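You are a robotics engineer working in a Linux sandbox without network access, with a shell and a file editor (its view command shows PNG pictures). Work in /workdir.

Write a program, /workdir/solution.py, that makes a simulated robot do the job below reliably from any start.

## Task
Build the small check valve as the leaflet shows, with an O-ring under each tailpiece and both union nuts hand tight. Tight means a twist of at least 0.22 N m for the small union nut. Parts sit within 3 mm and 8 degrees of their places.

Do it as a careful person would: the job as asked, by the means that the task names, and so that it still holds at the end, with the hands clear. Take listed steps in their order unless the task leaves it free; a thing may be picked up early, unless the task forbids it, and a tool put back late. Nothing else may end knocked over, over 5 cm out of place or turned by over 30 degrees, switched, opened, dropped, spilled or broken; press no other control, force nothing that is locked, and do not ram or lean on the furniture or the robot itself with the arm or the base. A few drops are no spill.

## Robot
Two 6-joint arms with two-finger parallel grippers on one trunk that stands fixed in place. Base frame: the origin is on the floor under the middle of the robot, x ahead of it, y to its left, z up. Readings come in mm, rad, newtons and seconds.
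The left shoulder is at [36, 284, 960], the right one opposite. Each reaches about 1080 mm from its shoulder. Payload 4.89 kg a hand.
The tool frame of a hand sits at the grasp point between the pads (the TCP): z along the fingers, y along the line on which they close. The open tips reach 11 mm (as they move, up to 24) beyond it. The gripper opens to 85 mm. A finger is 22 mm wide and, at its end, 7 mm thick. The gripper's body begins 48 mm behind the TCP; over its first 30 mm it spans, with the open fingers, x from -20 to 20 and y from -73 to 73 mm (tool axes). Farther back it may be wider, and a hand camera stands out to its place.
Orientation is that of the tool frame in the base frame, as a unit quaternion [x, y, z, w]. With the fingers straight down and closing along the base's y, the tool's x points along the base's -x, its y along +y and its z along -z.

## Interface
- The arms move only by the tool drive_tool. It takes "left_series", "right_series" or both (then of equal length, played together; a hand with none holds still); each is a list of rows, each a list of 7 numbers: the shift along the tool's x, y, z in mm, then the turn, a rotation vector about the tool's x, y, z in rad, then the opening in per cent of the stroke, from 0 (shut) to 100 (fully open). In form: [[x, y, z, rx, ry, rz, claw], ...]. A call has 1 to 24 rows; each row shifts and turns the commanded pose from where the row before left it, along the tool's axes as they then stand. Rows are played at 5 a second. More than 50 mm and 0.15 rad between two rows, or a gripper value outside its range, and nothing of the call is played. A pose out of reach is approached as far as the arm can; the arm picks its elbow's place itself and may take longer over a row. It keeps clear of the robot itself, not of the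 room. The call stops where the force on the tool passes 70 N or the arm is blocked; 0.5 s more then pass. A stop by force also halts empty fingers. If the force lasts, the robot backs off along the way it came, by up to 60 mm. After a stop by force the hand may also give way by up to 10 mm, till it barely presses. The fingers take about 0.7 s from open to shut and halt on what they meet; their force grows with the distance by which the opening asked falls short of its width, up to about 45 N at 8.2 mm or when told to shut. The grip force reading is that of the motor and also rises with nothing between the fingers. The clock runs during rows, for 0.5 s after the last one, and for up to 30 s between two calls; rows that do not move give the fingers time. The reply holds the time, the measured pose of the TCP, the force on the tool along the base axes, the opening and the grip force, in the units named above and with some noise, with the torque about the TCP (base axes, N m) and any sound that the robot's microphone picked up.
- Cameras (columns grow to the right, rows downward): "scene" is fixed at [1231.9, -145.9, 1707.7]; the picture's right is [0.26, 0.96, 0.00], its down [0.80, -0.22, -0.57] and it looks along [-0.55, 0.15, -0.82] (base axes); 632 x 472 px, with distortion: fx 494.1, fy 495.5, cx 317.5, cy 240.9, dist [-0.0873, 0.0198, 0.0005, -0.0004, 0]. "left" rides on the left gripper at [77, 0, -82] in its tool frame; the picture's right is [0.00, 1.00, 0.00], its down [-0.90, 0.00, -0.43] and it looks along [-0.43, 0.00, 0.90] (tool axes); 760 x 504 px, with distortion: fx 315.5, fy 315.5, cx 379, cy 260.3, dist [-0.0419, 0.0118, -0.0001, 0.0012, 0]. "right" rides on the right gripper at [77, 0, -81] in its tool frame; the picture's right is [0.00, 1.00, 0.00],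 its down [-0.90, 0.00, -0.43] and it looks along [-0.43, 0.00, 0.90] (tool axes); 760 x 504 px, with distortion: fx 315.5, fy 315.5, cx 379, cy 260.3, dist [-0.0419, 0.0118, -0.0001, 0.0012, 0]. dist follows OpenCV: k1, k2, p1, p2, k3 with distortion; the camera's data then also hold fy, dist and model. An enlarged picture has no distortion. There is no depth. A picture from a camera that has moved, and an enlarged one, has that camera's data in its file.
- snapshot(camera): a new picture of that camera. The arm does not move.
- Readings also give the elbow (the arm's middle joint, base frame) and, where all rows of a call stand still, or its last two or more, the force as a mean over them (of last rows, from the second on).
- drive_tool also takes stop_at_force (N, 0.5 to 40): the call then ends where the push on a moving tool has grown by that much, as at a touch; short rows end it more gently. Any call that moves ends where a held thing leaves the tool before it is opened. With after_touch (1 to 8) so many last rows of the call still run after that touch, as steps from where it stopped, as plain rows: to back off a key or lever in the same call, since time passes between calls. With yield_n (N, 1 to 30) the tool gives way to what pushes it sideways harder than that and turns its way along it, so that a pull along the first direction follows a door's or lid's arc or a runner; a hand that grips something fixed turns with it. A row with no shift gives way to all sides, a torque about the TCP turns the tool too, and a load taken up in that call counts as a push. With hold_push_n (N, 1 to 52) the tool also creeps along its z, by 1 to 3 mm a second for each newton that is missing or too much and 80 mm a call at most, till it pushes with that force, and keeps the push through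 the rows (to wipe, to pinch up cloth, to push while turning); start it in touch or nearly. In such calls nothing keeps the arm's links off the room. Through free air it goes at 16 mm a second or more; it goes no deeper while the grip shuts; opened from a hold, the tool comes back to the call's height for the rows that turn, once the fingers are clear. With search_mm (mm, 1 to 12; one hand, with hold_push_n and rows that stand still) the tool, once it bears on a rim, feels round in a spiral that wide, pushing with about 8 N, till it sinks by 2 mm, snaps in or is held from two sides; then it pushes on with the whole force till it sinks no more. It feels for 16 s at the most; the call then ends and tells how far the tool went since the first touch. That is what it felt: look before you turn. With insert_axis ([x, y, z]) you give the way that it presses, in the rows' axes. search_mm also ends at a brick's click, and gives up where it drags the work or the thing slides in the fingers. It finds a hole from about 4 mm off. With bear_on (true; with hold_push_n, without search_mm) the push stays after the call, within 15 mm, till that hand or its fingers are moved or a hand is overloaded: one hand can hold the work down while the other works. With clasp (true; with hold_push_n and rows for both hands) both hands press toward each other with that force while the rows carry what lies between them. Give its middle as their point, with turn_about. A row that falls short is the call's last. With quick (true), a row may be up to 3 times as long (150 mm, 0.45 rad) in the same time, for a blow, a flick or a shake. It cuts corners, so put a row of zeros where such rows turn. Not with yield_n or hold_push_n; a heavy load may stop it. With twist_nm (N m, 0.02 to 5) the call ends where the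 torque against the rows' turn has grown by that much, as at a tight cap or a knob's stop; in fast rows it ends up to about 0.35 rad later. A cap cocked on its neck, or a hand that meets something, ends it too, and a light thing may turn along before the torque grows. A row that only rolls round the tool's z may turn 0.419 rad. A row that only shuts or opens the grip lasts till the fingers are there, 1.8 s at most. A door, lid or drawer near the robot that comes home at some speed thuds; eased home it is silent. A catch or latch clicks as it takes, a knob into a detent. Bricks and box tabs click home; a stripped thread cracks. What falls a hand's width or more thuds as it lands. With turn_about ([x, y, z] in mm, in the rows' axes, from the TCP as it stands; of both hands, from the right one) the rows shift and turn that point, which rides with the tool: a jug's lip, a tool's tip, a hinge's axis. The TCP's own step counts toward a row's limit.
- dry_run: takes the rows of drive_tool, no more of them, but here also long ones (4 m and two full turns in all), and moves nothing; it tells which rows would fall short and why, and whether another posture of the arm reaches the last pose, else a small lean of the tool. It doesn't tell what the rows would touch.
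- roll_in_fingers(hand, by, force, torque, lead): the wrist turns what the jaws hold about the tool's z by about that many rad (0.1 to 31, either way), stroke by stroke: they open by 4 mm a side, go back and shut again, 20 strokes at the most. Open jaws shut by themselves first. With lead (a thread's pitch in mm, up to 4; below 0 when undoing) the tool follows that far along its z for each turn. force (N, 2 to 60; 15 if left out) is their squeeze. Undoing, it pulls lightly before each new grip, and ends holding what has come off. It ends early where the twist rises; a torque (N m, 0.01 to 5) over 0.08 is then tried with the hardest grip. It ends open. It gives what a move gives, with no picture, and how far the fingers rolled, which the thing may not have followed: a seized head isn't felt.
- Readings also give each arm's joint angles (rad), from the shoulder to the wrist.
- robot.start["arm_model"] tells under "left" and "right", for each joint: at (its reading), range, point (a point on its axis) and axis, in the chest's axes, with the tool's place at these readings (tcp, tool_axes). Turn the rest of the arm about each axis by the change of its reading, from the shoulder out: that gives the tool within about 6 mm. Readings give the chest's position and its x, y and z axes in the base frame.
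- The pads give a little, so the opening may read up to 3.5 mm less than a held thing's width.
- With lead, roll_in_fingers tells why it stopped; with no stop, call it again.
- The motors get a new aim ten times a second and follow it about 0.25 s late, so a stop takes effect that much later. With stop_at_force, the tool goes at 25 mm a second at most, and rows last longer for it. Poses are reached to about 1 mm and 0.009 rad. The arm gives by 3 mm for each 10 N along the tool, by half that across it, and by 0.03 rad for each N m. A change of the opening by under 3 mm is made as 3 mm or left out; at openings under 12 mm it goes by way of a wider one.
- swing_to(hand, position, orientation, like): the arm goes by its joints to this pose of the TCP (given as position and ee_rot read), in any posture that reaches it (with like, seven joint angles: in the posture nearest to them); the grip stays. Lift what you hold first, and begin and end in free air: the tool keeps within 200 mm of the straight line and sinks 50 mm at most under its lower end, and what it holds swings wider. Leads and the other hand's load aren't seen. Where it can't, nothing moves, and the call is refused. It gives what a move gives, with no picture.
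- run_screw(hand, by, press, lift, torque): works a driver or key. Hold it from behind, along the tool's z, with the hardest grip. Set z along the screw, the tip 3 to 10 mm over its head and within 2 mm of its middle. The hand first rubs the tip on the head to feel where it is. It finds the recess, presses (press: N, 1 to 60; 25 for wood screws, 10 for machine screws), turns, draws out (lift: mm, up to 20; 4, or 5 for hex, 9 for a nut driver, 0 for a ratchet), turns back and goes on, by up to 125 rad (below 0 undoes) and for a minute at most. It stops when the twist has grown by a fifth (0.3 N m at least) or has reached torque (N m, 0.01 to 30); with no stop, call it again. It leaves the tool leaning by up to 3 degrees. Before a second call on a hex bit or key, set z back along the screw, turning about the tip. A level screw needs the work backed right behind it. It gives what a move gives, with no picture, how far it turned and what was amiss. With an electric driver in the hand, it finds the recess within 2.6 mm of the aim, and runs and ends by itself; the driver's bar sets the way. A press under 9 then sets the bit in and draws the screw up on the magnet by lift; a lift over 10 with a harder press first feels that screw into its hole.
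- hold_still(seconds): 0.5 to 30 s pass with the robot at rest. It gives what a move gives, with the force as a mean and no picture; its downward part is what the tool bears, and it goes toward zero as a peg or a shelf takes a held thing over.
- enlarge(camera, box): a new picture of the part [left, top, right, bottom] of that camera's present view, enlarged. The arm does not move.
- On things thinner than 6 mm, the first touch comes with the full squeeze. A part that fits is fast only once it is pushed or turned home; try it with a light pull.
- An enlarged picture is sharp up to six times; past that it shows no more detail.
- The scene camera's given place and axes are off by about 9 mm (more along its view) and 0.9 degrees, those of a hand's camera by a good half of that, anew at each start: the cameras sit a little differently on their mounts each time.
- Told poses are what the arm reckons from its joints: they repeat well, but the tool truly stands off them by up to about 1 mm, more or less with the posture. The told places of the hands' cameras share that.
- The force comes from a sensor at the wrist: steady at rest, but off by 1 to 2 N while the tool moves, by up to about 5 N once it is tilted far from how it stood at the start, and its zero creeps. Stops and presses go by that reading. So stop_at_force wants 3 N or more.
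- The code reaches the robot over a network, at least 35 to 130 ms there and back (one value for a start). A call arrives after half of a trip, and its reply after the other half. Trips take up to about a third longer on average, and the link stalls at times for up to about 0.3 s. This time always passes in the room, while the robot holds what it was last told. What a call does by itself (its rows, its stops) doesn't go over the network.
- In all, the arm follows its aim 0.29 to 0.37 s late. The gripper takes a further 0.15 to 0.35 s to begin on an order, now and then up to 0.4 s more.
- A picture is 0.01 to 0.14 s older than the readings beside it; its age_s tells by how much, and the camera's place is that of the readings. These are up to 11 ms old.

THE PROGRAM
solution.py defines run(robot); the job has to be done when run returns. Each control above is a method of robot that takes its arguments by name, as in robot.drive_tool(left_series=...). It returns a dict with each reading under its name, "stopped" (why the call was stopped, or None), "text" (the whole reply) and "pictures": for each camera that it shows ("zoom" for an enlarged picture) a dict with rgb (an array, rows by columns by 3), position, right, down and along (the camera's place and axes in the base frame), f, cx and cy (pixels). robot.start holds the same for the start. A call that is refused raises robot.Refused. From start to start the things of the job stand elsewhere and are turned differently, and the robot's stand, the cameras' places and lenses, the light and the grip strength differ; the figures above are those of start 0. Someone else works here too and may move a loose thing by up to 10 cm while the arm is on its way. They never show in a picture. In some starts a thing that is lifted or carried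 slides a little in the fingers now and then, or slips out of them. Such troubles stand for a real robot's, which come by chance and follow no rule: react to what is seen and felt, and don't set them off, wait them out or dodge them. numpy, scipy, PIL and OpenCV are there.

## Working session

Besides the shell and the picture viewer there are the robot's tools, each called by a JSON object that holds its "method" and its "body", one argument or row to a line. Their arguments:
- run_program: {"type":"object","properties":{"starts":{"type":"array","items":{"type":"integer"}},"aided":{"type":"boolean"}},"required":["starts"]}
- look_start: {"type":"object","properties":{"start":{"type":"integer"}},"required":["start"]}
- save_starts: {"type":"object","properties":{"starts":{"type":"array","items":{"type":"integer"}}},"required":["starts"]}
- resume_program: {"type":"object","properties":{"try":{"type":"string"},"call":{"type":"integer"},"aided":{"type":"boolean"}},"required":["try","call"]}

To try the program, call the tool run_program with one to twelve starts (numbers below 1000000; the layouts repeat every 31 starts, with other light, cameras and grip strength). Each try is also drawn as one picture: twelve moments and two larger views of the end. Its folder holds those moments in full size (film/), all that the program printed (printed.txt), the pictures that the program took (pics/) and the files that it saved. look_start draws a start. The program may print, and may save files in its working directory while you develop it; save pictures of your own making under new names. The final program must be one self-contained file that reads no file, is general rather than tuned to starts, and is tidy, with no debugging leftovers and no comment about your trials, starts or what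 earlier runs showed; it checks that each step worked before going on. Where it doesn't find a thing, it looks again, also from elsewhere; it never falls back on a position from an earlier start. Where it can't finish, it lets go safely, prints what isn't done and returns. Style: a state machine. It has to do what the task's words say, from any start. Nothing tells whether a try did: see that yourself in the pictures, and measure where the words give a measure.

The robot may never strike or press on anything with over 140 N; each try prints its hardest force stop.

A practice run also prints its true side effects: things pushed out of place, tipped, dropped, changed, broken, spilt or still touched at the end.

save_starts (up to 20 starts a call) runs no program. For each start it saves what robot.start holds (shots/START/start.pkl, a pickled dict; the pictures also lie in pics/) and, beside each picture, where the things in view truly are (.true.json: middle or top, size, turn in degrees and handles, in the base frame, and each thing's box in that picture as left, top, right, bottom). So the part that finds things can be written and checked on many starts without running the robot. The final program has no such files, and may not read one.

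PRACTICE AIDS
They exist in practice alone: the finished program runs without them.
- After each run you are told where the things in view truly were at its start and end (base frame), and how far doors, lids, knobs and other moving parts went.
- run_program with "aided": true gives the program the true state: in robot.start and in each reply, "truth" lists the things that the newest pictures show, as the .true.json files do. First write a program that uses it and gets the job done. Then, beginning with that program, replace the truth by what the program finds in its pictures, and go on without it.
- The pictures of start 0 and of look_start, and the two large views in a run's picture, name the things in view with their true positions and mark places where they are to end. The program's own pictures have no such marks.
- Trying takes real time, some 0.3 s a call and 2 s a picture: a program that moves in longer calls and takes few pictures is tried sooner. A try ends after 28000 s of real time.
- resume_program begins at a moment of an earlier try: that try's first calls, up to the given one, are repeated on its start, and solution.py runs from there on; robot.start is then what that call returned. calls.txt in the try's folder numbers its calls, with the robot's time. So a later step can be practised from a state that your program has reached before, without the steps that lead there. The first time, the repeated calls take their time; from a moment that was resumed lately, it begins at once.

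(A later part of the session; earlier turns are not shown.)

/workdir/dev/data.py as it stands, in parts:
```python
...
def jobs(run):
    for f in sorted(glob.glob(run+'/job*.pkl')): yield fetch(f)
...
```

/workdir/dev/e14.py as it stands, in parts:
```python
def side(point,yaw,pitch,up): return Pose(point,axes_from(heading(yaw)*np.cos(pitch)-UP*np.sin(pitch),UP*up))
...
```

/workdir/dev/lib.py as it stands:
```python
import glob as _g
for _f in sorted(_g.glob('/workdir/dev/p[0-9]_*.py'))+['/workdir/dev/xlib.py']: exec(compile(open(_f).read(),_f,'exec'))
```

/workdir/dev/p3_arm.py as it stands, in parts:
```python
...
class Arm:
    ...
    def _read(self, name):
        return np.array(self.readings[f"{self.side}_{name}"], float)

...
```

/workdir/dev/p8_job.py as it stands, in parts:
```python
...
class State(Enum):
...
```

```bash
cd /workdir; cat dev/xlib.py; cat dev/show.py; cat dev/data.py
```

```text
# ======== development hooks (not part of the final program)
import pickle, time, os, sys, io
from PIL import Image
np.set_printoptions(precision=2, suppress=True, linewidth=170)
NAMES={'clear valve body':'body','grey ball cage':'cage','orange check ball':'ball','thick seat seal':'seat seal','white seat carrier':'carrier','thin o-ring':'O-ring','small tailpiece':'tailpiece','small union nut':'union nut'}
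KINDS={k:v for k,v in globals().items() if isinstance(v,Kind)}
SHAPES={id(v.shape):k for k,v in KINDS.items()}
_G=globals()
class _P(pickle.Pickler):
    def persistent_id(s,o):
        if isinstance(o,Kind): return ('g',next(k for k,v in KINDS.items() if v is o))
        if isinstance(o,Shape): return ('s',SHAPES[id(o)])
        if isinstance(o,State): return ('e',o.name)
        if isinstance(o,type) and _G.get(o.__name__) is o and o.__module__==Pose.__module__: return ('g',o.__name__)
        if isinstance(o,Count): return ('r',0)
        if isinstance(o,Missing): return ('m',(s.persistent_id(o.kind)[1],o.place.tolist()))
class _U(pickle.Unpickler):
    robot=None
    def persistent_load(s,p):
        if p[0]=='m':
            m=Missing.__new__(Missing); m.kind,m.place=_G[p[1][0]],vec(*p[1][1]); return m
        return {'g':lambda n:_G[n],'s':lambda n:_G[n].shape,'e':lambda n:State[n],'r':lambda n:s.robot}[p[0]](p[1])
def store(path,o):
    with open(path,'wb') as f: _P(f).dump(o)
def fetch(path,robot=None):
    u=_U(open(path,'rb')); u.robot=robot; return u.load()
def overlay(view,*pairs):
    im=(255*(view.rgb/255.)**.75).astype('uint8')
    for shape,pose in pairs:
        for u in view.outline(shape,pose,60)[1]: cv2.circle(im,tuple(int(x) for x in np.round(u*16)),20,(0,255,0),-1,cv2.LINE_AA,4)
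    return im
def tile(ims,cols,w,path='/tmp/a.png'):
    h=int(w*ims[0].shape[0]/ims[0].shape[1]); out=np.zeros((h*((len(ims)+cols-1)//cols),w*cols,3),'uint8')
    for i,m in enumerate(ims): out[i//cols*h:(i//cols+1)*h,i%cols*w:(i%cols+1)*w]=cv2.resize(m,(w,h),interpolation=cv2.INTER_AREA)
    Image.fromarray(out).save(path)
def view(run,n):
    d=fetch('%s/w%03d.pkl'%(run,n)); d['picture']['rgb']=np.array(Image.open(io.BytesIO(d['picture']['rgb'])))
    v=View(**d); v.n=n; return v
def tilt(p): return np.degrees(p.z[:2]).round(1) if p.z[2]>.8 else p.z.round(2)
class Count:
    def __init__(s,r,n=0): s.r=r; s.n=n; s.start=r.start; s.Refused=r.Refused; s.t=0; s.truth=[]; s.views=0
    def __getattr__(s,k):
        f=getattr(s.r,k)
        def g(**kw):
            s.n+=1; r=f(**kw); s.t=r.get('t',s.t); s.truth=r.get('truth',s.truth)
            if (r.get('stopped') and 'changed by as much' not in r['stopped']) or r.get('heard'): log('   !!',(r.get('stopped') or '')[:70],r.get('heard') or '')
            return r
        return g
ROBOT=[None]
def log(*a):
    with open('log.txt','a') as f: print(ROBOT[0].n,'%.0fs'%ROBOT[0].t,*a,file=f)
def true_of(shape,pose):
    name=KINDS[SHAPES[id(shape)]].name; c=pose.at(shape.middle)
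    T=[(norm(vec(*t['centre'])-c),t) for t in ROBOT[0].truth if NAMES.get(t['name'])==name]
    if not T: return ''
    t=min(T,key=first)[1]; return 'true-est %s t%d'%((vec(*t['centre'])-c).round(1),t['tilt'])
def hook():
    V=View.__init__
    def init(s,picture,tool,mount,width,white):
        V(s,picture,tool,mount,width,white); s.args=dict(picture=picture,tool=tool,mount=mount,width=width,white=white)
    View.__init__=init
    L=Arm.look
    def look(s,*a):
        v=L(s,*a); ROBOT[0].views+=1; v.n=ROBOT[0].views; b=io.BytesIO(); Image.fromarray(v.rgb).save(b,'PNG',compress_level=1)
        store('w%03d.pkl'%v.n,dict(v.args,picture=dict({k:x for k,x in v.args['picture'].items() if k in('f','fy','cx','cy','dist')},rgb=b.getvalue()))); return v
    Arm.look=look
    def record(name,views,args,out):
        with open('rec.pkl','ab') as f: _P(f).dump(dict(name=name,by=sys._getframe(2).f_code.co_name if '<' not in sys._getframe(2).f_code.co_name else sys._getframe(3).f_code.co_name,views=[v.n for v in views],args=args,out=out,truth=[t for t in ROBOT[0].truth if t['name'] in NAMES]))
    M,Lo,F,PG=measure,locate,find_circles,plan_grasp
    def measure_(shape,views,guess,radius):
        o=M(shape,views,guess,radius); record('measure',views,(shape,guess,radius),o)
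        log('  measure',SHAPES[id(shape)],[v.n for v in views],'%.2f'%o[0],o[1].p.round(1),'d',(o[1].at(shape.middle)-guess.at(shape.middle)).round(1),tilt(o[1]),true_of(shape,o[1])); return o
    def locate_(shape,v,pose,radius,*a,**k):
        o=Lo(shape,v,pose,radius,*a,**k); by=sys._getframe(1).f_code.co_name
        if by in('pick','sight'):
            record('locate',[v],(shape,pose,radius),o); h=v.tool.inverse()*o[1]
            log('  '+by,SHAPES[id(shape)],v.n,'%.2f'%o[0],'d(tool)',((o[1].at(shape.middle)-pose.at(shape.middle))@v.tool.R).round(1),np.degrees(h.z[:2]).round(1),'w',v.width,true_of(shape,o[1]))
        return o
    def circles_(views,circles,frame,span):
        o=F(views,circles,frame,span); record('circles',views,(circles,frame,span),o)
        log('  circles',circles[0][0],[v.n for v in views],'%.2f'%o[0],o[1].p.round(1),'d',(o[1].p-frame.p).round(1)[:2]); return o
    def plan_(bench,arm,thing):
        t=time.time(); o=PG(bench,arm,thing)
        if sys._getframe(1).f_code.co_name=='pick' and o[2]: log('  grasp',arm.side,'cost %.0f lean %.0f tilt %.0f'%(o[0],o[1]/DEG,angle_between(o[2].z,-UP)/DEG),'%.1fs'%(time.time()-t))
        return o
    _G.update(measure=measure_,locate=locate_,find_circles=circles_,plan_grasp=plan_)
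    Fe=Arm.feel
    def feel(s,pose,*a):
        o=Fe(s,pose,*a); log('  feel',sys._getframe(1).f_code.co_name,o,'short',(s.pose.p-pose.p).round(1),'at',s.pose.p.round(1),'w',s.width); return o
    Arm.feel=feel
    R=Arm.roll
    def roll(s,*a,**k):
        o=R(s,*a,**k)
        if sys._getframe(1).f_code.co_name=='turn_nut':
            j=sys._getframe(1).f_locals['self']; log('  twist',s.moment,j.holder.moment,'q6 %.2f'%s.q[5],s._read('force'),s.width,[(t['name'][-4:],t['yaw']) for t in ROBOT[0].truth if t['name'] in('clear valve body','small union nut') and t['centre'][2]>900])
        return o
    Arm.roll=roll
    I=Job.identify
    def identify(s,survey):
        o=I(s,survey)
        log('  survey',' | '.join('%s %s t%d'%(t.kind.name[-5:],t.middle.round().astype(int),t.tilt/DEG) for t in o)); return o
    Job.identify=identify
RESUME=None
def run(robot):
    hook(); ROBOT[0]=r=Count(robot); import builtins
    _G['print']=lambda *a,**k:(builtins.print(*a,**k),'file' in k or log('PRINT',*a))
    if RESUME and robot.start['t']>1:
        job,state,r.n,r.views=min((fetch(p,r) for p in RESUME),key=lambda j:abs(j[0].worker.readings['t']-robot.start['t'])); job.worker.readings.update(robot.start)
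    else: job,state=Job(r),State.CALIBRATE
    while state is not State.DONE:
        store('job%04d.pkl'%r.n,(job,state,r.n,r.views)); log('==',state.name,job.todo[0].name if job.todo else '')
        try: state=job.step(state)
        except Exception:
            import traceback; log(traceback.format_exc()); print(traceback.format_exc()[-600:]); return
        if state is State.RECOVER: log('SETBACK')
    log('end',len(job.todo))
# show.py RUN cols width n n n ...: views with the fitted outlines
exec(open('/workdir/dev/lib.py').read())
import glob
def records(run):
    f=open(run+'/rec.pkl','rb'); out=[]
    while f.peek(1): out.append(_U(f).load())
    return out
if __name__=='__main__':
    ims=[]; cols,w=int(sys.argv[1]),int(sys.argv[2])
    for a in sys.argv[3:]:
        if '_' in a: run=glob.glob('/workdir/runs/'+a.replace('_','_start'))[0]; R=records(run); continue
        plain=a.endswith('p'); n=int(a.strip('p')); v=view(run,n)
        pairs=[(r['args'][0],r['out'][1]) for r in R if n in r['views'] and r['name']!='circles']
        im=overlay(v,*([] if plain else pairs[:1] if len(pairs)>2 else pairs)); cv2.putText(im,a,(8,30),0,1,(255,0,0),2); ims.append(im)
    tile(ims,cols,w)
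exec(open('/workdir/dev/show.py').read().split("if __name__")[0])
def old_survey(r):
    W=[np.percentile(np.array(Image.open(sorted(glob.glob(r+'/pics/*%s.png'%h))[0]).convert('RGB')).reshape(-1,3),85,axis=0) for h in('right','left')]; vs=[]
    for i,f in enumerate(sorted(glob.glob(r+'/v*survey.pkl'))):
        d=pickle.load(open(f,'rb')); tool=Pose(*d['tool']); vs.append(View(dict(rgb=d['rgb'],f=d['focal'][0],fy=d['focal'][1],cx=d['centre'][0],cy=d['centre'][1],dist=d['dist']),tool,tool.inverse()*Pose(*d['camera']),d['width'],W[i//3]))
    T=pickle.load(open(r+'/truth.pkl','rb')); b=Pose(*T['board']); b.p[2]=770
    return vs,b,T['truth']
OLD=sorted(glob.glob('/workdir/runs/03[01]_start*'))
def jobs(run):
    for f in sorted(glob.glob(run+'/job*.pkl')): yield fetch(f)
def new_surveys(run):
    for job,state,n,nv in jobs(run):
        if state is State.SURVEY and os.path.exists('%s/w%03d.pkl'%(run,nv+6)): yield job,[view(run,nv+k) for k in range(1,7)]
```

```bash
cd /workdir; for s in 94 65 73; do echo == $s; grep -n -i "o-ring\|O_RING" runs/037_start$s/log.txt | head -30 | sed 's/  */ /g' | cut -c1-200; done
```

```text
== 94
91:290 480s == FETCH O-ring
92:297 491s measure O_RING [73, 74] 1.00 [ 515.4 -100.1 779.6] d [ 0.7 -0.4 0.4] [ 0.2 -0.2] true-est [-0.4 0.1 -0.9] t0
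94:300 493s pick O_RING 75 1.00 d(tool) [0.6 0. 0.6] [0.2 0.3] w 14.1 true-est [-0.4 0.7 -0.3] t0
96:304 498s PRINT fetch: no O-ring is at [ 515. -100. 781.]
98:304 498s == RECOVER O-ring
99:308 507s == SURVEY O-ring
101:331 547s == STAND O-ring
103:338 575s == FETCH O-ring
104:345 587s measure O_RING [84, 85] 1.00 [515.7 -15.3 779.3] d [ 0.4 -0.7 0.1] [ 0. -0.3] true-est [-0.7 0.3 -0.6] t0
106:348 589s pick O_RING 86 1.00 d(tool) [ 0.3 -0. 0.3] [ 0.1 -0.1] w 13.4 true-est [-0.7 0.7 -0.3] t0
108:351 593s PRINT fetch: no O-ring is at [516. -15. 781.]
110:351 593s == RECOVER O-ring
111:354 601s == SURVEY O-ring
113:375 632s == STAND O-ring
115:382 661s == FETCH O-ring
116:389 673s measure O_RING [95, 96] 1.00 [515.6 -99.5 779.1] d [ 0.9 0.6 -0.1] [-0.1 -0.4] true-est [-0.6 0.5 -0.4] t0
118:392 675s pick O_RING 97 1.00 d(tool) [0.5 0.3 0.1] [ 0. -0.] w 14.1 true-est [-0.3 1. -0.3] t0
120:396 680s PRINT fetch: no O-ring is at [ 516. -100. 780.]
122:396 680s == RECOVER O-ring
123:400 690s == SURVEY O-ring
125:421 723s == STAND O-ring
127:428 750s == FETCH O-ring
128:435 761s measure O_RING [106, 107] 1.00 [513.2 -15.4 779.4] d [ 1. -1.3 0.2] [ 0.2 -0.2] true-est [-0.2 0.4 -0.7] t0
130:438 764s pick O_RING 108 1.00 d(tool) [ 0.3 -0. 0.2] [-0. 0.] w 14.1 true-est [-0.2 0.8 -0.5] t0
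135:442 768s == RECOVER O-ring
136:445 776s == SURVEY O-ring
138:468 816s == STAND O-ring
140:475 844s == FETCH O-ring
141:475 844s PRINT fetch: no O-ring is in sight
142:475 844s == FINISH O-ring
== 65
75:246 409s == FETCH O-ring
76:253 421s measure O_RING [65, 66] 0.96 [515.2 -65.1 779.3] d [-0.3 -0.3 0. ] [-0.6 -0.6] true-est [-0.2 0.1 -0.6] t0
78:256 423s pick O_RING 67 1.00 d(tool) [ 0.1 0.4 -0.6] [-0.2 -0.3] w 14.1 true-est [ 0.2 0.2 -1.2] t0
81:259 427s PRINT fetch: no O-ring is at [515. -65. 781.]
83:259 427s == RECOVER O-ring
84:263 437s == SURVEY O-ring
86:286 478s == STAND O-ring
88:293 498s == FETCH O-ring
89:300 510s measure O_RING [76, 77] 0.99 [ 515.2 -149.8 779.5] d [-0.4 0.5 0.2] [-0.6 -0.4] true-est [-0.2 -0.2 -0.8] t0
91:303 513s pick O_RING 78 1.00 d(tool) [ 0.4 0.2 -0.4] [-0.4 -0.3] w 14.1 true-est [-0. 0.1 -1.2] t0
93:310 520s PRINT fetch: no O-ring is at [ 515. -150. 781.]
95:310 520s == RECOVER O-ring
96:314 531s == SURVEY O-ring
98:335 565s == STAND O-ring
100:342 592s == FETCH O-ring
101:349 604s measure O_RING [87, 88] 1.00 [512.5 -63.2 779.6] d [0.1 0.2 0.3] [-0.4 -0.4] true-est [-0.5 0.2 -0.9] t0
103:352 606s pick O_RING 89 1.00 d(tool) [ 0.3 0.2 -0.4] [-0. -0.1] w 13.4 true-est [-0.3 0.4 -1.2] t0
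105:358 613s sight O_RING 90 1.00 d(tool) [-0.2 0.1 -1. ] [-0.3 1.9] w 5.1 true-est [-0.1 0.3 -1.3] t2
106:358 613s == INSERT O-ring
108:366 624s sight O_RING 93 1.00 d(tool) [-0.1 0. 0.2] [0.2 1.9] w 5.1 true-est [ 0. 0. -0.7] t0
110:372 632s == CHECK O-ring
112:378 641s measure O_RING [94, 95] 0.64 [721.7 -59.3 868.8] d [ 1. 0.7 -5.9] [8.7 8.1] true-est [25.1 11.1 58.9] t17
113:378 641s measure O_RING [94, 95] 0.60 [721.7 -59.3 868.8] d [ 1. 0.7 -13.9] [8.4 8.3] true-est [25.1 11.1 58.9] t17
114:378 641s measure O_RING [94, 95] 0.57 [721.7 -59.2 868.7] d [ 0.9 0.8 -22. ] [3.5 6.2] true-est [25.2 11.1 59. ] t17
115:378 641s == PRESS O-ring
165:528 888s == TURN_OVER O-ring
170:539 914s == RECOVER O-ring
173:541 918s == RECOVER O-ring
176:543 922s == RECOVER O-ring
179:545 925s == RECOVER O-ring
== 73
67:219 369s == FETCH O-ring
68:226 381s measure O_RING [61, 62] 1.00 [465.4 0.3 779.4] d [0.3 1. 0.5] [-0.1 -0. ] true-est [-0.4 -0.3 -0.7] t0
70:229 384s pick O_RING 63 1.00 d(tool) [-0.2 0.3 0.2] [0. 0.1] w 14.1 true-est [-0. -0.5 -0.5] t0
72:236 391s PRINT fetch: no O-ring is at [465. 0. 781.]
74:236 391s == RECOVER O-ring
75:239 400s == SURVEY O-ring
77:264 448s == STAND O-ring
79:271 467s == FETCH O-ring
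80:278 479s measure O_RING [72, 73] 1.00 [465.5 85.4 779.3] d [0.2 0.3 0.4] [-0.2 0. ] true-est [-0.5 -0.4 -0.6] t0
82:281 485s pick O_RING 74 1.00 d(tool) [-0.1 0.5 -0.1] [ 0. -0.2] w 14.3 true-est [-0. -0.5 -0.8] t0
87:285 490s == RECOVER O-ring
88:289 500s == SURVEY O-ring
90:311 534s == STAND O-ring
92:318 553s == FETCH O-ring
93:325 565s measure O_RING [83, 84] 0.91 [465.7 85.1 779.9] d [ 0.5 -0.1 1. ] [-0.5 -0.2] true-est [ 0.3 -0.1 -1.2] t0
95:328 568s pick O_RING 85 1.00 d(tool) [-0.3 0.3 0.4] [-0.2 0.2] w 13.6 true-est [ 0.7 -0.3 -0.8] t0
97:332 574s PRINT fetch: the O-ring does not sit properly in the fingers
99:332 574s == RECOVER O-ring
100:336 583s == SURVEY O-ring
102:357 618s == STAND O-ring
104:364 637s == FETCH O-ring
105:371 649s measure O_RING [94, 95] 0.69 [462.3 -0.3 779.2] d [ 0.1 -0. 0.2] [-0.4 -0.2] true-est [-0.3 0.3 -0.5] t0
107:374 652s pick O_RING 96 1.00 d(tool) [-0.3 0.3 -0. ] [0. 0.1] w 13.6 true-est [-0. -0. -0.5] t0
112:378 657s == RECOVER O-ring
113:381 666s == SURVEY O-ring
115:406 714s == STAND O-ring
117:413 733s == FETCH O-ring
118:420 746s measure O_RING [105, 106] 1.00 [472.3 84.1 778.4] d [-0. 0.6 -0.7] [23.5 0.2] true-est [ 0.2 -0.1 -0.6] t24
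120:423 748s pick O_RING 107 1.00 d(tool) [-0.4 0.3 0.1] [-0.2 -0. ] w 14.1 true-est [-0.2 -0.5 -0.3] t24
122:428 754s PRINT fetch: no O-ring is at [473. 84. 780.]
```

```bash
cd /workdir; for s in 62 94 65 67 68 69 70 71 72 73 74 77; do echo == $s; awk '/== FETCH O-ring/{p=1} /== (INSERT|RECOVER)/{p=0} p' runs/037_start$s/log.txt | grep -v "measure\|== " | sed 's/  */ /g; s/true-est/T/; s/\[ /[/g' | cut -c1-130 | grep -v "pick O_RING" ; done | head -150
```

```text
== 62
277 462s grasp right cost -1 lean 0 tilt 0 0.0s
282 467s feel pick False short [1. 0.3 0.3] at [449.7 -49.6 803.5] w 14.0
285 470s sight O_RING 72 1.00 d(tool) [-0.3 -0.6 0.1] [-0. -0.4] w 5.2 T [0.2 -0.4 -0.6] t0
== 94
297 491s grasp right cost -1 lean 0 tilt 0 0.0s
302 496s feel pick True short [1.2 0. 0.6] at [500.5 -100.1 804.1] w 14.1
304 498s PRINT fetch: no O-ring is at [515. -100. 781.]
304 498s SETBACK
345 587s grasp right cost -1 lean 0 tilt 0 0.0s
350 592s feel pick False short [0.7 -0. 0.9] at [500.3 -15.4 804. ] w 13.4
351 593s PRINT fetch: no O-ring is at [516. -15. 781.]
351 593s SETBACK
389 673s grasp right cost -1 lean 0 tilt 0 0.0s
394 678s feel pick True short [0.3 -0.1 0.8] at [499.6 -99.7 803.7] w 14.1
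396 680s PRINT fetch: no O-ring is at [516. -100. 780.]
396 680s SETBACK
435 761s grasp right cost -1 lean 0 tilt 0 0.0s
440 766s feel pick False short [0.3 -0.2 0.7] at [497.4 -15.6 804. ] w 14.1
442 768s !! stopped in row 3 (right hand): the held thing left the tool; the comma 
442 768s SETBACK
475 844s PRINT fetch: no O-ring is in sight
475 844s PRINT not done: O-ring, tailpiece, union nut, O-ring, tailpiece, union nut
478 850s end 6
== 65
253 421s grasp right cost -1 lean 0 tilt 1 0.0s
258 426s feel pick False short [0.1 0.1 0.5] at [498.9 -65.2 803.4] w 14.1
259 427s !! stopped in row 1 (right hand): the held thing left the tool; the comma 
259 427s PRINT fetch: no O-ring is at [515. -65. 781.]
259 427s SETBACK
300 510s grasp right cost -1 lean 0 tilt 1 0.0s
309 519s feel pick False short [0.2 -0.7 0.2] at [498.9 -150.6 803.3] w 14.1
310 520s PRINT fetch: no O-ring is at [515. -150. 781.]
310 520s SETBACK
349 604s grasp right cost -1 lean 0 tilt 1 0.0s
355 610s feel pick False short [0.4 0.6 0.2] at [496.5 -62.7 803.5] w 13.4
358 613s sight O_RING 90 1.00 d(tool) [-0.2 0.1 -1. ] [-0.3 1.9] w 5.1 T [-0.1 0.3 -1.3] t2
== 67
344 615s grasp left cost -1 lean 0 tilt 0 0.0s
352 623s feel pick False short [0.2 0.3 0.1] at [531.2 50.6 803.3] w 13.9
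355 626s sight O_RING 88 0.97 d(tool) [0.6 0.5 -0.2] [0.8 0.6] w 5.1 T [-0.3 0.1 0.2] t1
381 663s PRINT fetch: the left hand cannot get at the O-ring
381 663s SETBACK
421 744s grasp right cost -1 lean 0 tilt 1 0.0s
426 749s feel pick False short [-0.2 0.1 0.2] at [498.5 135. 802.8] w 13.6
429 752s sight O_RING 107 1.00 d(tool) [0.2 0.6 -0.2] [-0.2 -0.6] w 5.1 T [0.6 0.4 -0.1] t0
536 953s PRINT fetch: the right hand cannot get at the O-ring
536 953s SETBACK
570 1024s PRINT fetch: no O-ring is in sight
570 1024s PRINT not done: O-ring, tailpiece, union nut, O-ring, tailpiece, union nut
573 1032s end 6
== 68
349 650s grasp right cost -1 lean 0 tilt 0 0.0s
354 654s feel pick False short [0.5 -0.2 -0. ] at [449.3 -50.3 803.6] w 14.1
357 657s sight O_RING 90 1.00 d(tool) [-0.1 -0.5 0.4] [-0.2 -1.1] w 5.2 T [-0.1 0. -0.5] t1
559 1002s grasp left cost -1 lean 0 tilt 0 0.0s
564 1010s feel pick False short [0.1 0. -0.4] at [482.1 36.2 803.2] w 14.5
567 1012s sight O_RING 126 1.00 d(tool) [-0.1 0.5 -0. ] [-0.1 0. ] w 5.2 T [-1.2 -1.1 -1.1] t0
== 69
257 412s grasp right cost -2 lean 0 tilt 0 0.0s
262 418s feel pick False short [-0.6 -0.1 0.1] at [399.2 84.6 802.9] w 14.0
265 420s sight O_RING 68 1.00 d(tool) [-0.3 0.4 0. ] [0.5 -0.5] w 5.2 T [-0.6 -0.6 0.1] t1
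292 464s PRINT fetch: the left hand cannot get at the O-ring
292 464s SETBACK
334 554s grasp right cost -1 lean 0 tilt 0 0.0s
339 559s feel pick False short [-0.2 -0.3 0.2] at [399.4 -0.9 803.5] w 13.6
342 561s sight O_RING 87 1.00 d(tool) [-0.3 0.3 0.3] [-0.1 -1. ] w 5.2 T [-1. 0.4 -0.6] t1
382 643s grasp right cost 7 lean 0 tilt 17 0.0s
387 650s feel pick True short [0.8 1.1 2.8] at [427.3 36.5 799.6] w 14.0
389 652s PRINT fetch: no O-ring is at [429. 18. 777.]
389 652s SETBACK
428 735s grasp right cost 4 lean 0 tilt 15 0.0s
433 742s feel pick True short [0.6 0.7 4.6] at [418.8 33.8 801. ] w 14.0
433 742s PRINT fetch: the fingers met something on their way to the O-ring
433 742s SETBACK
468 819s PRINT fetch: no O-ring is in sight
468 819s PRINT not done: O-ring, tailpiece, union nut, O-ring, tailpiece, union nut
471 827s end 6
== 70
377 687s grasp right cost -1 lean 0 tilt 0 0.0s
383 693s feel pick False short [-0.1 0.1 0.2] at [448.7 -150. 803.5] w 14.0
386 696s sight O_RING 92 1.00 d(tool) [-0.1 0.2 0.1] [0.3 -1.3] w 5.2 T [-0.7 0.1 -0.2] t1
== 71
238 399s grasp right cost -1 lean 0 tilt 0 0.0s
243 404s feel pick False short [0.2 -0.2 0.1] at [399.2 -0.1 803. ] w 14.0
246 407s sight O_RING 64 1.00 d(tool) [0.1 0.2 -0.4] [-1.1 -2.1] w 5.6 T [-0.3 0.4 -0.1] t2
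452 765s grasp left cost -1 lean 0 tilt 0 0.0s
457 770s feel pick False short [-0.3 -0.3 -0. ] at [431.3 84.8 803. ] w 14.0
460 773s sight O_RING 100 1.00 d(tool) [-0.3 -0.1 -0.1] [-0. 0.2] w 5.2 T [-0.5 -0. -0.1] t0
== 72
302 509s grasp right cost -1 lean 0 tilt 1 0.0s
310 516s feel pick False short [0.3 -0.3 0.2] at [499.1 -50.2 803.1] w 13.9
313 519s sight O_RING 80 1.00 d(tool) [0.3 -0. -0.2] [-0.5 -0.8] w 5.2 T [-0.1 -0.3 -0.1] t0
== 73
226 381s grasp right cost -1 lean 0 tilt 0 0.0s
235 390s feel pick False short [-0.3 -0.5 0.5] at [448.8 -0.2 803.7] w 14.1
236 391s PRINT fetch: no O-ring is at [465. 0. 781.]
236 391s SETBACK
278 479s grasp right cost -1 lean 0 tilt 0 0.0s
283 488s feel pick False short [0.4 -0.2 0. ] at [449.6 85.2 803.1] w 14.1
285 490s !! stopped in row 3 (right hand): the held thing left the tool; the comma 
285 490s SETBACK
325 565s grasp right cost -1 lean 0 tilt 1 0.0s
330 571s feel pick False short [-0.1 -0.1 -0.2] at [449.2 84.9 803.4] w 13.6
332 574s PRINT fetch: the O-ring does not sit properly in the fingers
332 574s SETBACK
371 649s grasp right cost -1 lean 0 tilt 0 0.0s
376 655s feel pick False short [-0.4 -0.2 0.1] at [445.5 -0.6 803. ] w 13.6
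378 657s !! stopped in row 3 (right hand): the held thing left the tool; the comma 
378 657s SETBACK
420 746s grasp right cost 9 lean 0 tilt 24 0.0s
426 752s feel pick True short [1.4 -0.3 2.3] at [482.7 100.1 801.1] w 14.1
428 754s PRINT fetch: no O-ring is at [473. 84. 780.]
428 754s PRINT not done: O-ring, tailpiece, union nut, O-ring, tailpiece, union nut
431 763s end 6
== 74
249 406s grasp right cost -1 lean 0 tilt 0 0.0s
257 414s feel pick False short [-0.4 -0.1 0.5] at [499. -150.6 803.6] w 13.9
258 415s PRINT fetch: no O-ring is at [516. -151. 781.]
258 415s SETBACK
299 496s grasp right cost -1 lean 0 tilt 0 0.0s
304 500s feel pick False short [-0.1 0.3 0. ] at [499.2 -65.3 803.4] w 13.5
305 502s PRINT fetch: no O-ring is at [516. -66. 781.]
305 502s SETBACK
344 583s grasp right cost -1 lean 0 tilt 0 0.0s
349 588s feel pick False short [0.1 0.3 0.2] at [496.1 -150.6 803.5] w 13.5
350 589s !! stopped in row 1 (right hand): the held thing left the tool; the comma 
350 589s PRINT fetch: no O-ring is at [512. -151. 781.]
350 589s SETBACK
390 665s grasp right cost -1 lean 0 tilt 0 0.0s
397 672s feel pick False short [0.2 0.2 0.4] at [495.6 -67.2 803.4] w 14.5
398 673s PRINT fetch: no O-ring is at [512. -67. 781.]
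398 673s SETBACK
439 754s grasp right cost 8 lean 0 tilt 17 0.0s
444 763s feel pick True short [-1. 0.3 2.8] at [493.2 -134.6 800.1] w 13.9
446 765s PRINT fetch: no O-ring is at [501. -151. 777.]
446 765s PRINT not done: O-ring, tailpiece, union nut, O-ring, tailpiece, union nut
449 773s end 6
== 77
293 528s grasp right cost -1 lean 0 tilt 1 0.0s
298 533s feel pick False short [-0.1 -0.4 0.2] at [448.9 84.6 803.5] w 14.0
299 535s !! stopped in row 1 (right hand): the held thing left the tool; the comma 
299 535s PRINT fetch: no O-ring is at [465. 85. 781.]
299 535s SETBACK
340 614s grasp right cost -1 lean 0 tilt 1 0.0s
345 619s feel pick False short [-0.3 0.2 0.3] at [448.2 0.1 803.4] w 14.3
346 620s !! stopped in row 1 (right hand): the held thing left the tool; the comma 
346 620s PRINT fetch: no O-ring is at [465. 0. 781.]
346 620s SETBACK
378 691s PRINT fetch: no O-ring is in sight
```

```bash
cd /workdir; sed -n 295,312p runs/037_start94/calls.txt | cut -c1-260; grep -n "def fingertip" -A14 dev/p1_geom.py dev/p2_vision.py; grep -n "def hand_boxes" -A22 dev/p*.py | cut -d: -f2- | cut -c1-200
```

```text
295 489.9 s drive_tool
296 490.8 s drive_tool
297 490.8 s enlarge
298 492.2 s drive_tool
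299 493.1 s drive_tool
300 493.1 s enlarge
301 494.3 s drive_tool
302 495.9 s drive_tool
303 496.7 s drive_tool
304 497.9 s drive_tool
305 499.2 s drive_tool
306 500.6 s drive_tool
307 506.1 s drive_tool
308 507.0 s drive_tool
309 507.8 s drive_tool
310 513.3 s drive_tool
311 515.2 s drive_tool
312 516.0 s drive_tool
dev/p2_vision.py:108:def fingertip(width):
dev/p2_vision.py-109-    """How far the fingertips reach beyond the TCP at this opening."""
dev/p2_vision.py-110-    return np.sqrt(57.1 ** 2 - (width / 2 - 5.5) ** 2) - 33.0
dev/p2_vision.py-111-
dev/p2_vision.py-112-
dev/p2_vision.py-113-def hand_boxes(width):
dev/p2_vision.py-114-    """Lowest and highest corners of boxes round the pads, their backs and links, the palm and the camera."""
dev/p2_vision.py-115-    y, z = width / 2, fingertip(width)
dev/p2_vision.py-116-    one = np.array([[(-11, y, z - 38), (11, y + 7.5, z)],
dev/p2_vision.py-117-                    [(-8, y + 7, z - 40), (8, y + 13.5, z - 6)],
dev/p2_vision.py-118-                    [(-19, y, z - 70), (19, y + 35, z - 38)]])
dev/p2_vision.py-119-    other = one.copy()
dev/p2_vision.py-120-    other[:, :, 1] = -one[:, ::-1, 1]
dev/p2_vision.py-121-    return np.r_[one, other, [[(-20, -73, -100), (20, 73, -48)], [(-38, -38, -150), (38, 38, -94)],
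dev/p2_vision.py-122-                              [(30, -20, -125), (99, 20, -80)], [(-55, -18, -120), (-30, 18, -83)]]]
113:def hand_boxes(width):
dev/p2_vision.py-114-    """Lowest and highest corners of boxes round the pads, their backs and links, the palm and the camera."""
dev/p2_vision.py-115-    y, z = width / 2, fingertip(width)
dev/p2_vision.py-116-    one = np.array([[(-11, y, z - 38), (11, y + 7.5, z)],
dev/p2_vision.py-117-                    [(-8, y + 7, z - 40), (8, y + 13.5, z - 6)],
dev/p2_vision.py-118-                    [(-19, y, z - 70), (19, y + 35, z - 38)]])
dev/p2_vision.py-119-    other = one.copy()
, :, 1] = -one[:, ::-1, 1]
dev/p2_vision.py-121-    return np.r_[one, other, [[(-20, -73, -100), (20, 73, -48)], [(-38, -38, -150), (38, 38, -94)],
dev/p2_vision.py-122-                              [(30, -20, -125), (99, 20, -80)], [(-55, -18, -120), (-30, 18, -83)]]]
dev/p2_vision.py-123-
dev/p2_vision.py-124-
dev/p2_vision.py-125-# ---------------------------------------------------------------- pictures
dev/p2_vision.py-126-
dev/p2_vision.py-127-WHITE_LEVEL = 170
dev/p2_vision.py-128-
dev/p2_vision.py-129-

dev/p2_vision.py-131-    """Where a white-balanced image shows this colour."""
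dev/p2_vision.py-132-    r, g, b = np.moveaxis(image / WHITE_LEVEL, -1, 0)
 lambda: (b - g > 0.1 * g + 0.02) & (r > 0.93 * g),
 lambda: (r > 1.6 * g) & (g > 1.15 * b),
 lambda: (g > 0.42) & (abs(r - b) < 0.2 * g),
```

```bash
cd /workdir; python3 dev/show.py 3 520 037_94 73p 75p 97p 037_62 71p 72p 037_73 85p
```

```text
(no output)
```

View /tmp/a.png

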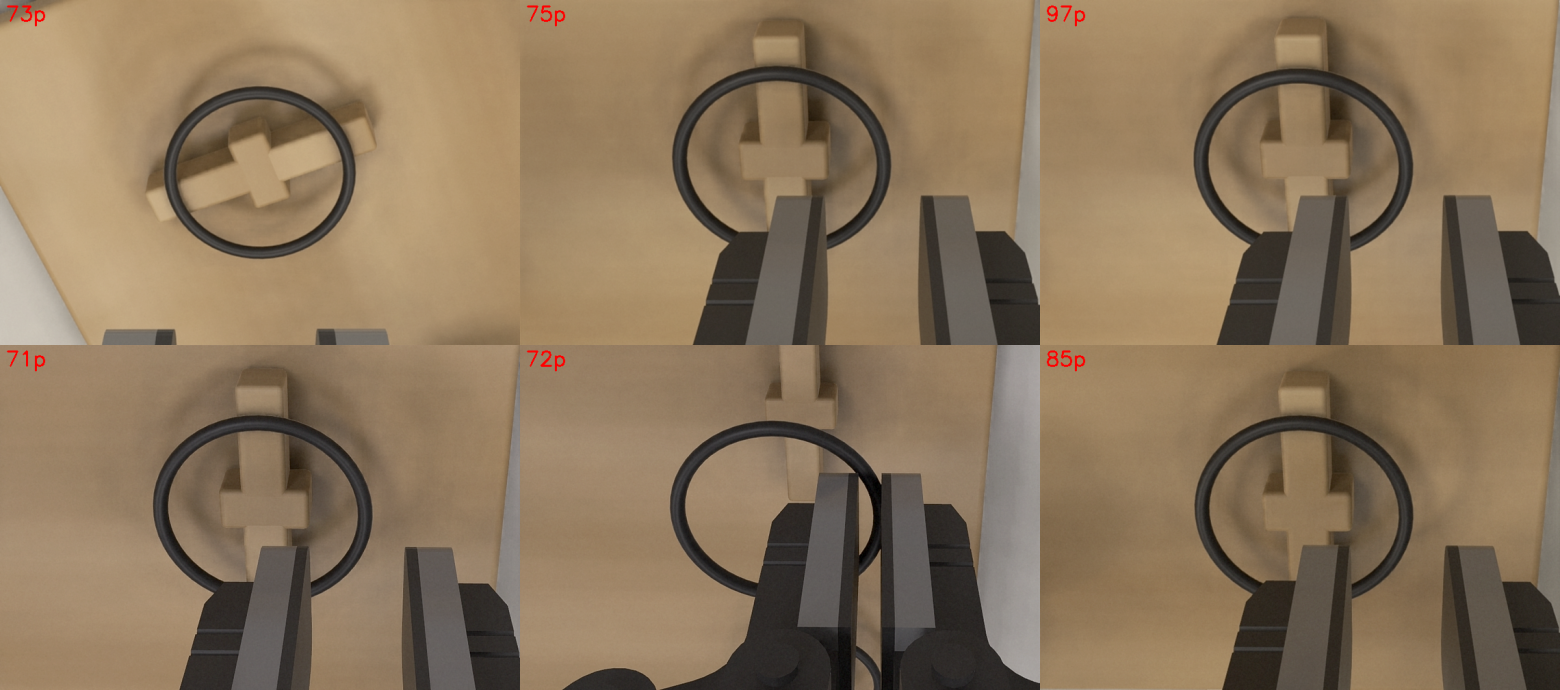

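```bash
cd /workdir; ls dev runs | tr '\n' ' '; cat > /tmp/t.py <<'E'
exec(open('/workdir/dev/data.py').read())
for r in sorted(glob.glob('/workdir/runs/03[67]_start*')):
    out=[]
    for job,state,n,nv in jobs(r):
        if state is State.INSERT:
            a=next(x for x in job.arms if x.held); out.append('%s %s %.1f/%.0f'%(a.side[0],job.todo[0].name[:4],a.width,a._read('grasp_force')))
    print(r[-10:],' | '.join(out))
E
python3 /tmp/t.py; for s in 62 94 65 67 68 69 70 71 72 73 74 77; do echo -n "$s: "; awk '/== FETCH O-ring/{p=1} /== (INSERT|RECOVER)/{p=0} p' runs/037_start$s/log.txt | grep "measure" | sed 's/  */ /g; s/.*true-est//; s/\[ /[/g' | tr '\n' ' '; echo; done
```

```text
dev: base.py cal0.py data.py e1.py e10.py e11.py e12.py e13.py e14.py e15.py e16.py e17.py e18.py e19.py e2.py e3.py e4.py e5.py e6.py e7.py e8.py e9.py ed.py fit0.py layouts.py lg.sh lib.py meas1.py meas2.py meas3.py meas4.py mk.sh mont.py mv.sh p1_geom.py p2_vision.py p3_arm.py p4_bench.py p5_survey.py p6_parts.py p7_hands.py p8_job.py show.py t1.py t10.py t11.py t12.py t13.py t14.py t15.py t2.py t3.py t4.py t5.py t6.py t7.py t8.py t9.py t_kin.py xlib.py xlib_old.py  runs: 002_start10 003_start10 004_start10 005_start10 006_start10 007_start0 008_start0 009_start0 010_start4 011_start4 012_start4 013_start4 014_start4 015_start4 016_start4 017_start4 018_start4 019_start4 020_start4 021_start4 022_start4 023_start4 024_start4 025_start4 026_start4 027_start4 028_start4 029_start4 030_start0 030_start10 031_start32 031_start34 031_start36 031_start38 031_start39 031_start43 032_start0 032_start4 033_start0 033_start4 034_start4 035_start4 036_start37 036_start41 036_start44 036_start63 037_start62 037_start65 037_start67 037_start68 037_start69 037_start70 037_start71 037_start72 037_start73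 037_start74 037_start77 037_start94 36_start37 r cage 27.6/42 | r ball 22.8/42
36_start41 r cage 27.5/48 | r ball 22.9/47 | r seat 24.1/2
36_start44 r cage 28.1/32 | r ball 22.9/31 | r seat 24.1/2 | r carr 30.4/32 | r O-ri 5.2/29 | r tail 34.5/32 | r unio 51.6/32 | l O-ri 5.2/29 | l tail 33.9/32 | r unio 51.6/32
36_start63 
37_start62 r cage 27.6/40 | r ball 22.8/39 | r seat 24.0/2 | r carr 30.4/40 | r O-ri 5.2/37 | r tail 34.4/40 | r unio 51.6/39 | r unio 52.0/40 | r unio 52.0/39 | r unio 51.6/40 | r unio 52.0/40
37_start65 r cage 27.5/32 | r ball 22.7/32 | r seat 24.0/2 | r carr 30.4/32 | r O-ri 5.1/29 | r tail 33.9/31 | r unio 51.8/32
37_start67 l cage 27.5/45 | l ball 22.8/45 | l seat 23.5/2 | l carr 30.3/45 | l O-ri 5.1/42 | r O-ri 5.1/42
37_start68 r cage 27.5/36 | r ball 22.9/36 | r seat 23.9/1 | r carr 30.4/36 | r O-ri 5.2/33 | r tail 34.4/35 | r unio 51.7/36 | l O-ri 5.2/33 | l tail 34.4/35 | r unio 52.1/36
37_start69 r cage 27.6/37 | r ball 22.8/37 | r seat 23.4/2 | r carr 30.4/37 | r O-ri 5.2/34 | r O-ri 5.2/34
37_start70 r cage 27.6/47 | r ball 22.8/47 | r seat 23.6/3 | r carr 30.4/47 | r O-ri 5.2/44 | r tail 34.4/47 | r unio 52.0/46
37_start71 r cage 27.6/40 | r ball 22.8/40 | r seat 23.6/2 | r carr 30.4/40 | r O-ri 5.6/38 | r tail 34.4/40 | r unio 51.6/40 | l O-ri 5.2/37 | l tail 34.4/39
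37_start72 r cage 27.6/52 | r ball 22.8/52 | r seat 24.0/2 | r carr 30.4/52 | r O-ri 5.2/49 | r tail 34.0/52 | r unio 52.0/51 | r unio 52.0/16 | r unio 52.0/51 | r unio 52.0/51 | r unio 52.0/51
37_start73 r cage 27.5/54 | r ball 22.9/53 | r seat 23.5/2 | r carr 30.4/54
37_start74 r cage 27.7/41 | r ball 22.8/41 | r seat 24.1/2 | r carr 30.4/41
37_start77 r cage 27.6/55 | r ball 22.9/54 | r seat 23.7/2 | r carr 30.4/55
37_start94 r cage 27.5/35 | r ball 22.7/35 | r seat 24.0/1 | r carr 30.4/35
62:  [0. -0.2 -0.7] t0 
94:  [-0.4 0.1 -0.9] t0  [-0.7 0.3 -0.6] t0  [-0.6 0.5 -0.4] t0  [-0.2 0.4 -0.7] t0 442 768s PRINT fetch: the right arm was stopped: stopped in row 3 (right hand): the held thing left the tool; the commanded pose is now the measured one 
65:  [-0.2 0.1 -0.6] t0  [-0.2 -0.2 -0.8] t0  [-0.5 0.2 -0.9] t0 
67:  [0.1 -0.3 -0.6] t0  [0.2 0.9 2.5] t0  [-0.2 -0.6 0.1] t0  [0. -0. -0.1] t0  [0. -0.7 -0.1] t0  [0. -0.7 -0.1] t0 
68:  [-0. 0.1 -1.1] t0  [-0.8 -1.2 -1.1] t0 
69:  [-1. 0.4 -0.3] t0  [-0.4 -0.3 -0.6] t0  [-0.4 -0.3 -0.6] t0  [-0.8 0.6 -0.8] t0  [-1. 0.7 0.4] t163  [-0.6 0.2 -0.1] t165 
70:  [-0.1 0.1 -0.8] t0 
71:  [-0.3 -0.3 -0.4] t0  [-0.5 -0.1 -0.4] t0 
72:  [-0.2 -0.2 -0.5] t0 
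73:  [-0.4 -0.3 -0.7] t0  [-0.5 -0.4 -0.6] t0 285 490s PRINT fetch: the right arm was stopped: stopped in row 3 (right hand): the held thing left the tool; the commanded pose is now the measured one  [0.3 -0.1 -1.2] t0  [-0.3 0.3 -0.5] t0 378 657s PRINT fetch: the right arm was stopped: stopped in row 3 (right hand): the held thing left the tool; the commanded pose is now the measured one  [0.2 -0.1 -0.6] t24 
74:  [-0.6 0.5 -0.6] t0  [-0.5 0.6 -0.9] t0  [-0.3 1. -0.8] t0  [-0.8 0.4 -0.6] t0  [-0.5 1.1 -0.2] t18 
77:  [-0.4 -0.3 -0.9] t0  [0.1 -0.2 -0.7] t0 
```

```bash
cd /workdir; grep -il "o-ring\|oring" dev/e*.py; for r in runs/0[012]*; do if grep -qi "ring" $r/printed.txt 2>/dev/null; then echo "== $r"; grep -i "ring" $r/printed.txt | head -6 | cut -c1-200; fi; done | head -70
```

```text
dev/e10.py
dev/e5.py
dev/e7.py
dev/e8.py
dev/e9.py
== runs/005_start10
thin o-ring [369.   34.1 911.3]
== runs/008_start0
ring lost 0.777101993560791 0.5560895
ring lost 0.7420403361320496 0.5213012
ring lost 0.7315016388893127 0.5251427
ring lost 0.7798294425010681 0.57907194
ring lost 0.7115771770477295 0.50737077
ring lost 0.727483332157135 0.5001564
== runs/014_start4
ring 37 left t 282.8 p [464.9  84.  802.4] F [0.3 0.1 0.5] M [-0.01  0.04  0.  ] w 37.1 g 0.2
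ring 36 left t 304.3 p [464.2  85.2 803.1] F [0.9 0.  2.2] M [-0.01 -0.05  0.01] w 36.5 g 0.9
ring 35 left t 325.7 p [464.3  84.4 802.5] F [-0.2 -0.1  0.2] M [ 0.03 -0.03  0.02] w 35.2 g 0.0
ring 33 left t 347.6 p [464.7  85.3 802.5] F [-0.3 -0.4 -0.3] M [ 0.07 -0.04  0.  ] w 33.3 g 0.0
ring 30 left t 369.5 p [465.3  85.  801.7] F [-0.5 -0.3  0. ] M [ 0.04 -0.06  0.01] w 30.4 g 0.0
== runs/016_start4
ring 37 left t 185.0 p [464.6  84.8 800.3] F [-0.3  0.4  0. ] M [-0.05 -0.04  0.02] w 37.8 g 1.1
ring 36 left t 198.3 p [464.6  84.9 799.6] F [-0.4  0.1  0.1] M [ 0.02 -0.04  0.01] w 36.8 g 0.5
ring 35 left t 211.7 p [464.6  84.9 799.8] F [0.1 0.4 0.2] M [-0.05  0.02  0.01] w 35.5 g 0.6
ring 33 left t 224.9 p [464.8  84.7 800.3] F [-0.1  0.1  0.6] M [-0.01 -0.01  0.01] w 33.9 g 0.4
== runs/017_start4
ring 30 left t 164.0 p [464.5  84.5 800.7] F [-0.2  0.3  0.4] M [-0.04 -0.03  0.  ] w 30.7 g 1.3
ring 27 left t 177.6 p [464.8  84.8 800.8] F [0.3 0.5 0.3] M [-0.06  0.07  0.01] w 27.5 g 0.7
ring 24 left t 191.4 p [464.7  84.8 801.1] F [ 0.   0.  -0.6] M [0.02 0.   0.01] w 25.0 g 0.9
ring 20 left t 205.2 p [464.8  84.7 801.3] F [ 0.   0.  -0.5] M [0.   0.   0.01] w 19.8 g 0.0
ring 33 left t 219.2 p [465.   84.8 798. ] F [-0.4 -0.3  0. ] M [ 0.04 -0.07  0.01] w 33.3 g 0.1
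ring 30 left t 232.7 p [464.8  84.7 798. ] F [-0.1 -0.1  0.2] M [ 0.03 -0.03  0.02] w 30.1 g 0.2
== runs/018_start4
ring 35 -4.0 left t 165.9 p [464.4  84.9 797.9] F [-0.3  0.6  0. ] M [-0.07 -0.03  0.02] w 35.2 g 0.5
ring 34 -4.0 left t 179.7 p [464.   84.5 797.3] F [ 0.  -0.2  0.3] M [0.04 0.   0.03] w 34.6 g 0.5
ring 33 -4.0 left t 197.4 p [464.5  85.2 798. ] F [-0.6  0.2 -0.3] M [-0.01 -0.08  0.  ] w 33.6 g 0.4
ring 31 -4.0 left t 211.1 p [464.4  84.5 798.1] F [-0.4  0.2 -0.5] M [-0.01 -0.05  0.01] w 31.7 g 0.7
ring 35 -2.5 left t 224.7 p [463.9  85.6 799.1] F [0.  0.  0.2] M [0.   0.   0.02] w 35.2 g 0.9
ring 34 -2.5 left t 238.3 p [463.8  85.  799.2] F [-0.3  0.3  0.6] M [-0.05 -0.03  0.03] w 34.6 g 0.0
== runs/019_start4
ring left t 254.0 p [480.4  84.6 803.3] F [ 0.3 -0.6  1.1] M [0.04 0.04 0.02] w 5.1 g 36.6
 in hand ring share 1.00 [  0.26 -16.22  23.53] [ 0.23 -0.23] expected [  0.24 -15.77  23.26] [0. 0.] w 5.1 g 36.5
 in hand ring share 1.00 [  0.21 -16.25  23.66] [ 0.54 -0.16] expected [  0.26 -16.22  23.53] [ 0.23 -0.23] w 5.1 g 35.9
ring in left t 273.5 p [724.7  76.9 900.6] F [-0.3  0.3  0.8] M [-0.01 -0.05  0.02] w 5.1 g 37.2
   truth [('body', [715.0, 62.0, 823.0], 0), ('cage', [716.0, 62.0, 818.0], 0), ('ball', [716.0, 62.0, 830.0], 3), ('seal', [715.0, 62.0, 846.0], 0), ('carrier', [715.0, 62.0, 863.0], 0), ('o-ring', [
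== mark ring 204
== runs/028_start4
ring left t 288.4 p [481.3  85.1 803.4] F [0.1 0.2 1.5] M [0.   0.02 0.02] w 5.1 g 36.4
 in hand ring share 1.00 [  0.27 -16.22  23.54] [ 0.48 -0.11] expected [ -0.44 -16.73  23.31] [0.32 0.16] w 5.1 g 36.1
 in hand ring share 1.00 [  0.18 -16.26  23.73] [ 0.82 -0.12] expected [  0.27 -16.22  23.54] [ 0.48 -0.11] w 5.1 g 36.1
ring in left t 310.1 p [725.6  76.5 899.7] F [-0.2 -0.3  0.5] M [0.06 0.01 0.01] w 5.1 g 35.8
== mark ring_laid 215
ring touch tip [-0.23  0.37 -0.15] [0.2 0.2 1.5] [-0.01  0.05  0.  ] 28.2 [('body', 823.0), ('cage', 818.0), ('ball', 830.0), ('seal', 846.0), ('rier', 862.0), ('ring', 874.0)]
== runs/029_start4
ring left t 587.4 p [480.8  -0.  803.3] F [ 0.2 -0.2  1.7] M [0.08 0.03 0.  ] w 5.1 g 36.5
 in hand ring share 1.00 [  0.33 -16.22  23.53] [ 0.17 -0.37] expected [ -0.09 -16.15  23.1 ] [-0.16 -0.  ] w 5.1 g 36.3
 in hand ring share 1.00 [  0.31 -16.24  23.57] [ 0.22 -0.45] expected [  0.33 -16.22  23.53] [ 0.17 -0.37] w 5.1 g 36.7
ring in left t 596.8 p [725.2  64.1 927.3] F [-0.7 -0.1  0.6] M [ 0.   -0.09  0.  ] w 5.1 g 36.0
== mark ring_laid 397
ring touch tip [ 0.12 -0.22  0.55] [-0.6 -0.7  1.6] [ 0.08 -0.05  0.  ] 28.2 [('body', 851.0), ('cage', 855.0), ('ball', 837.0), ('iece', 785.0), ('rier', 812.0), (' nut', 800.0), ('ring', 902.0)]
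```

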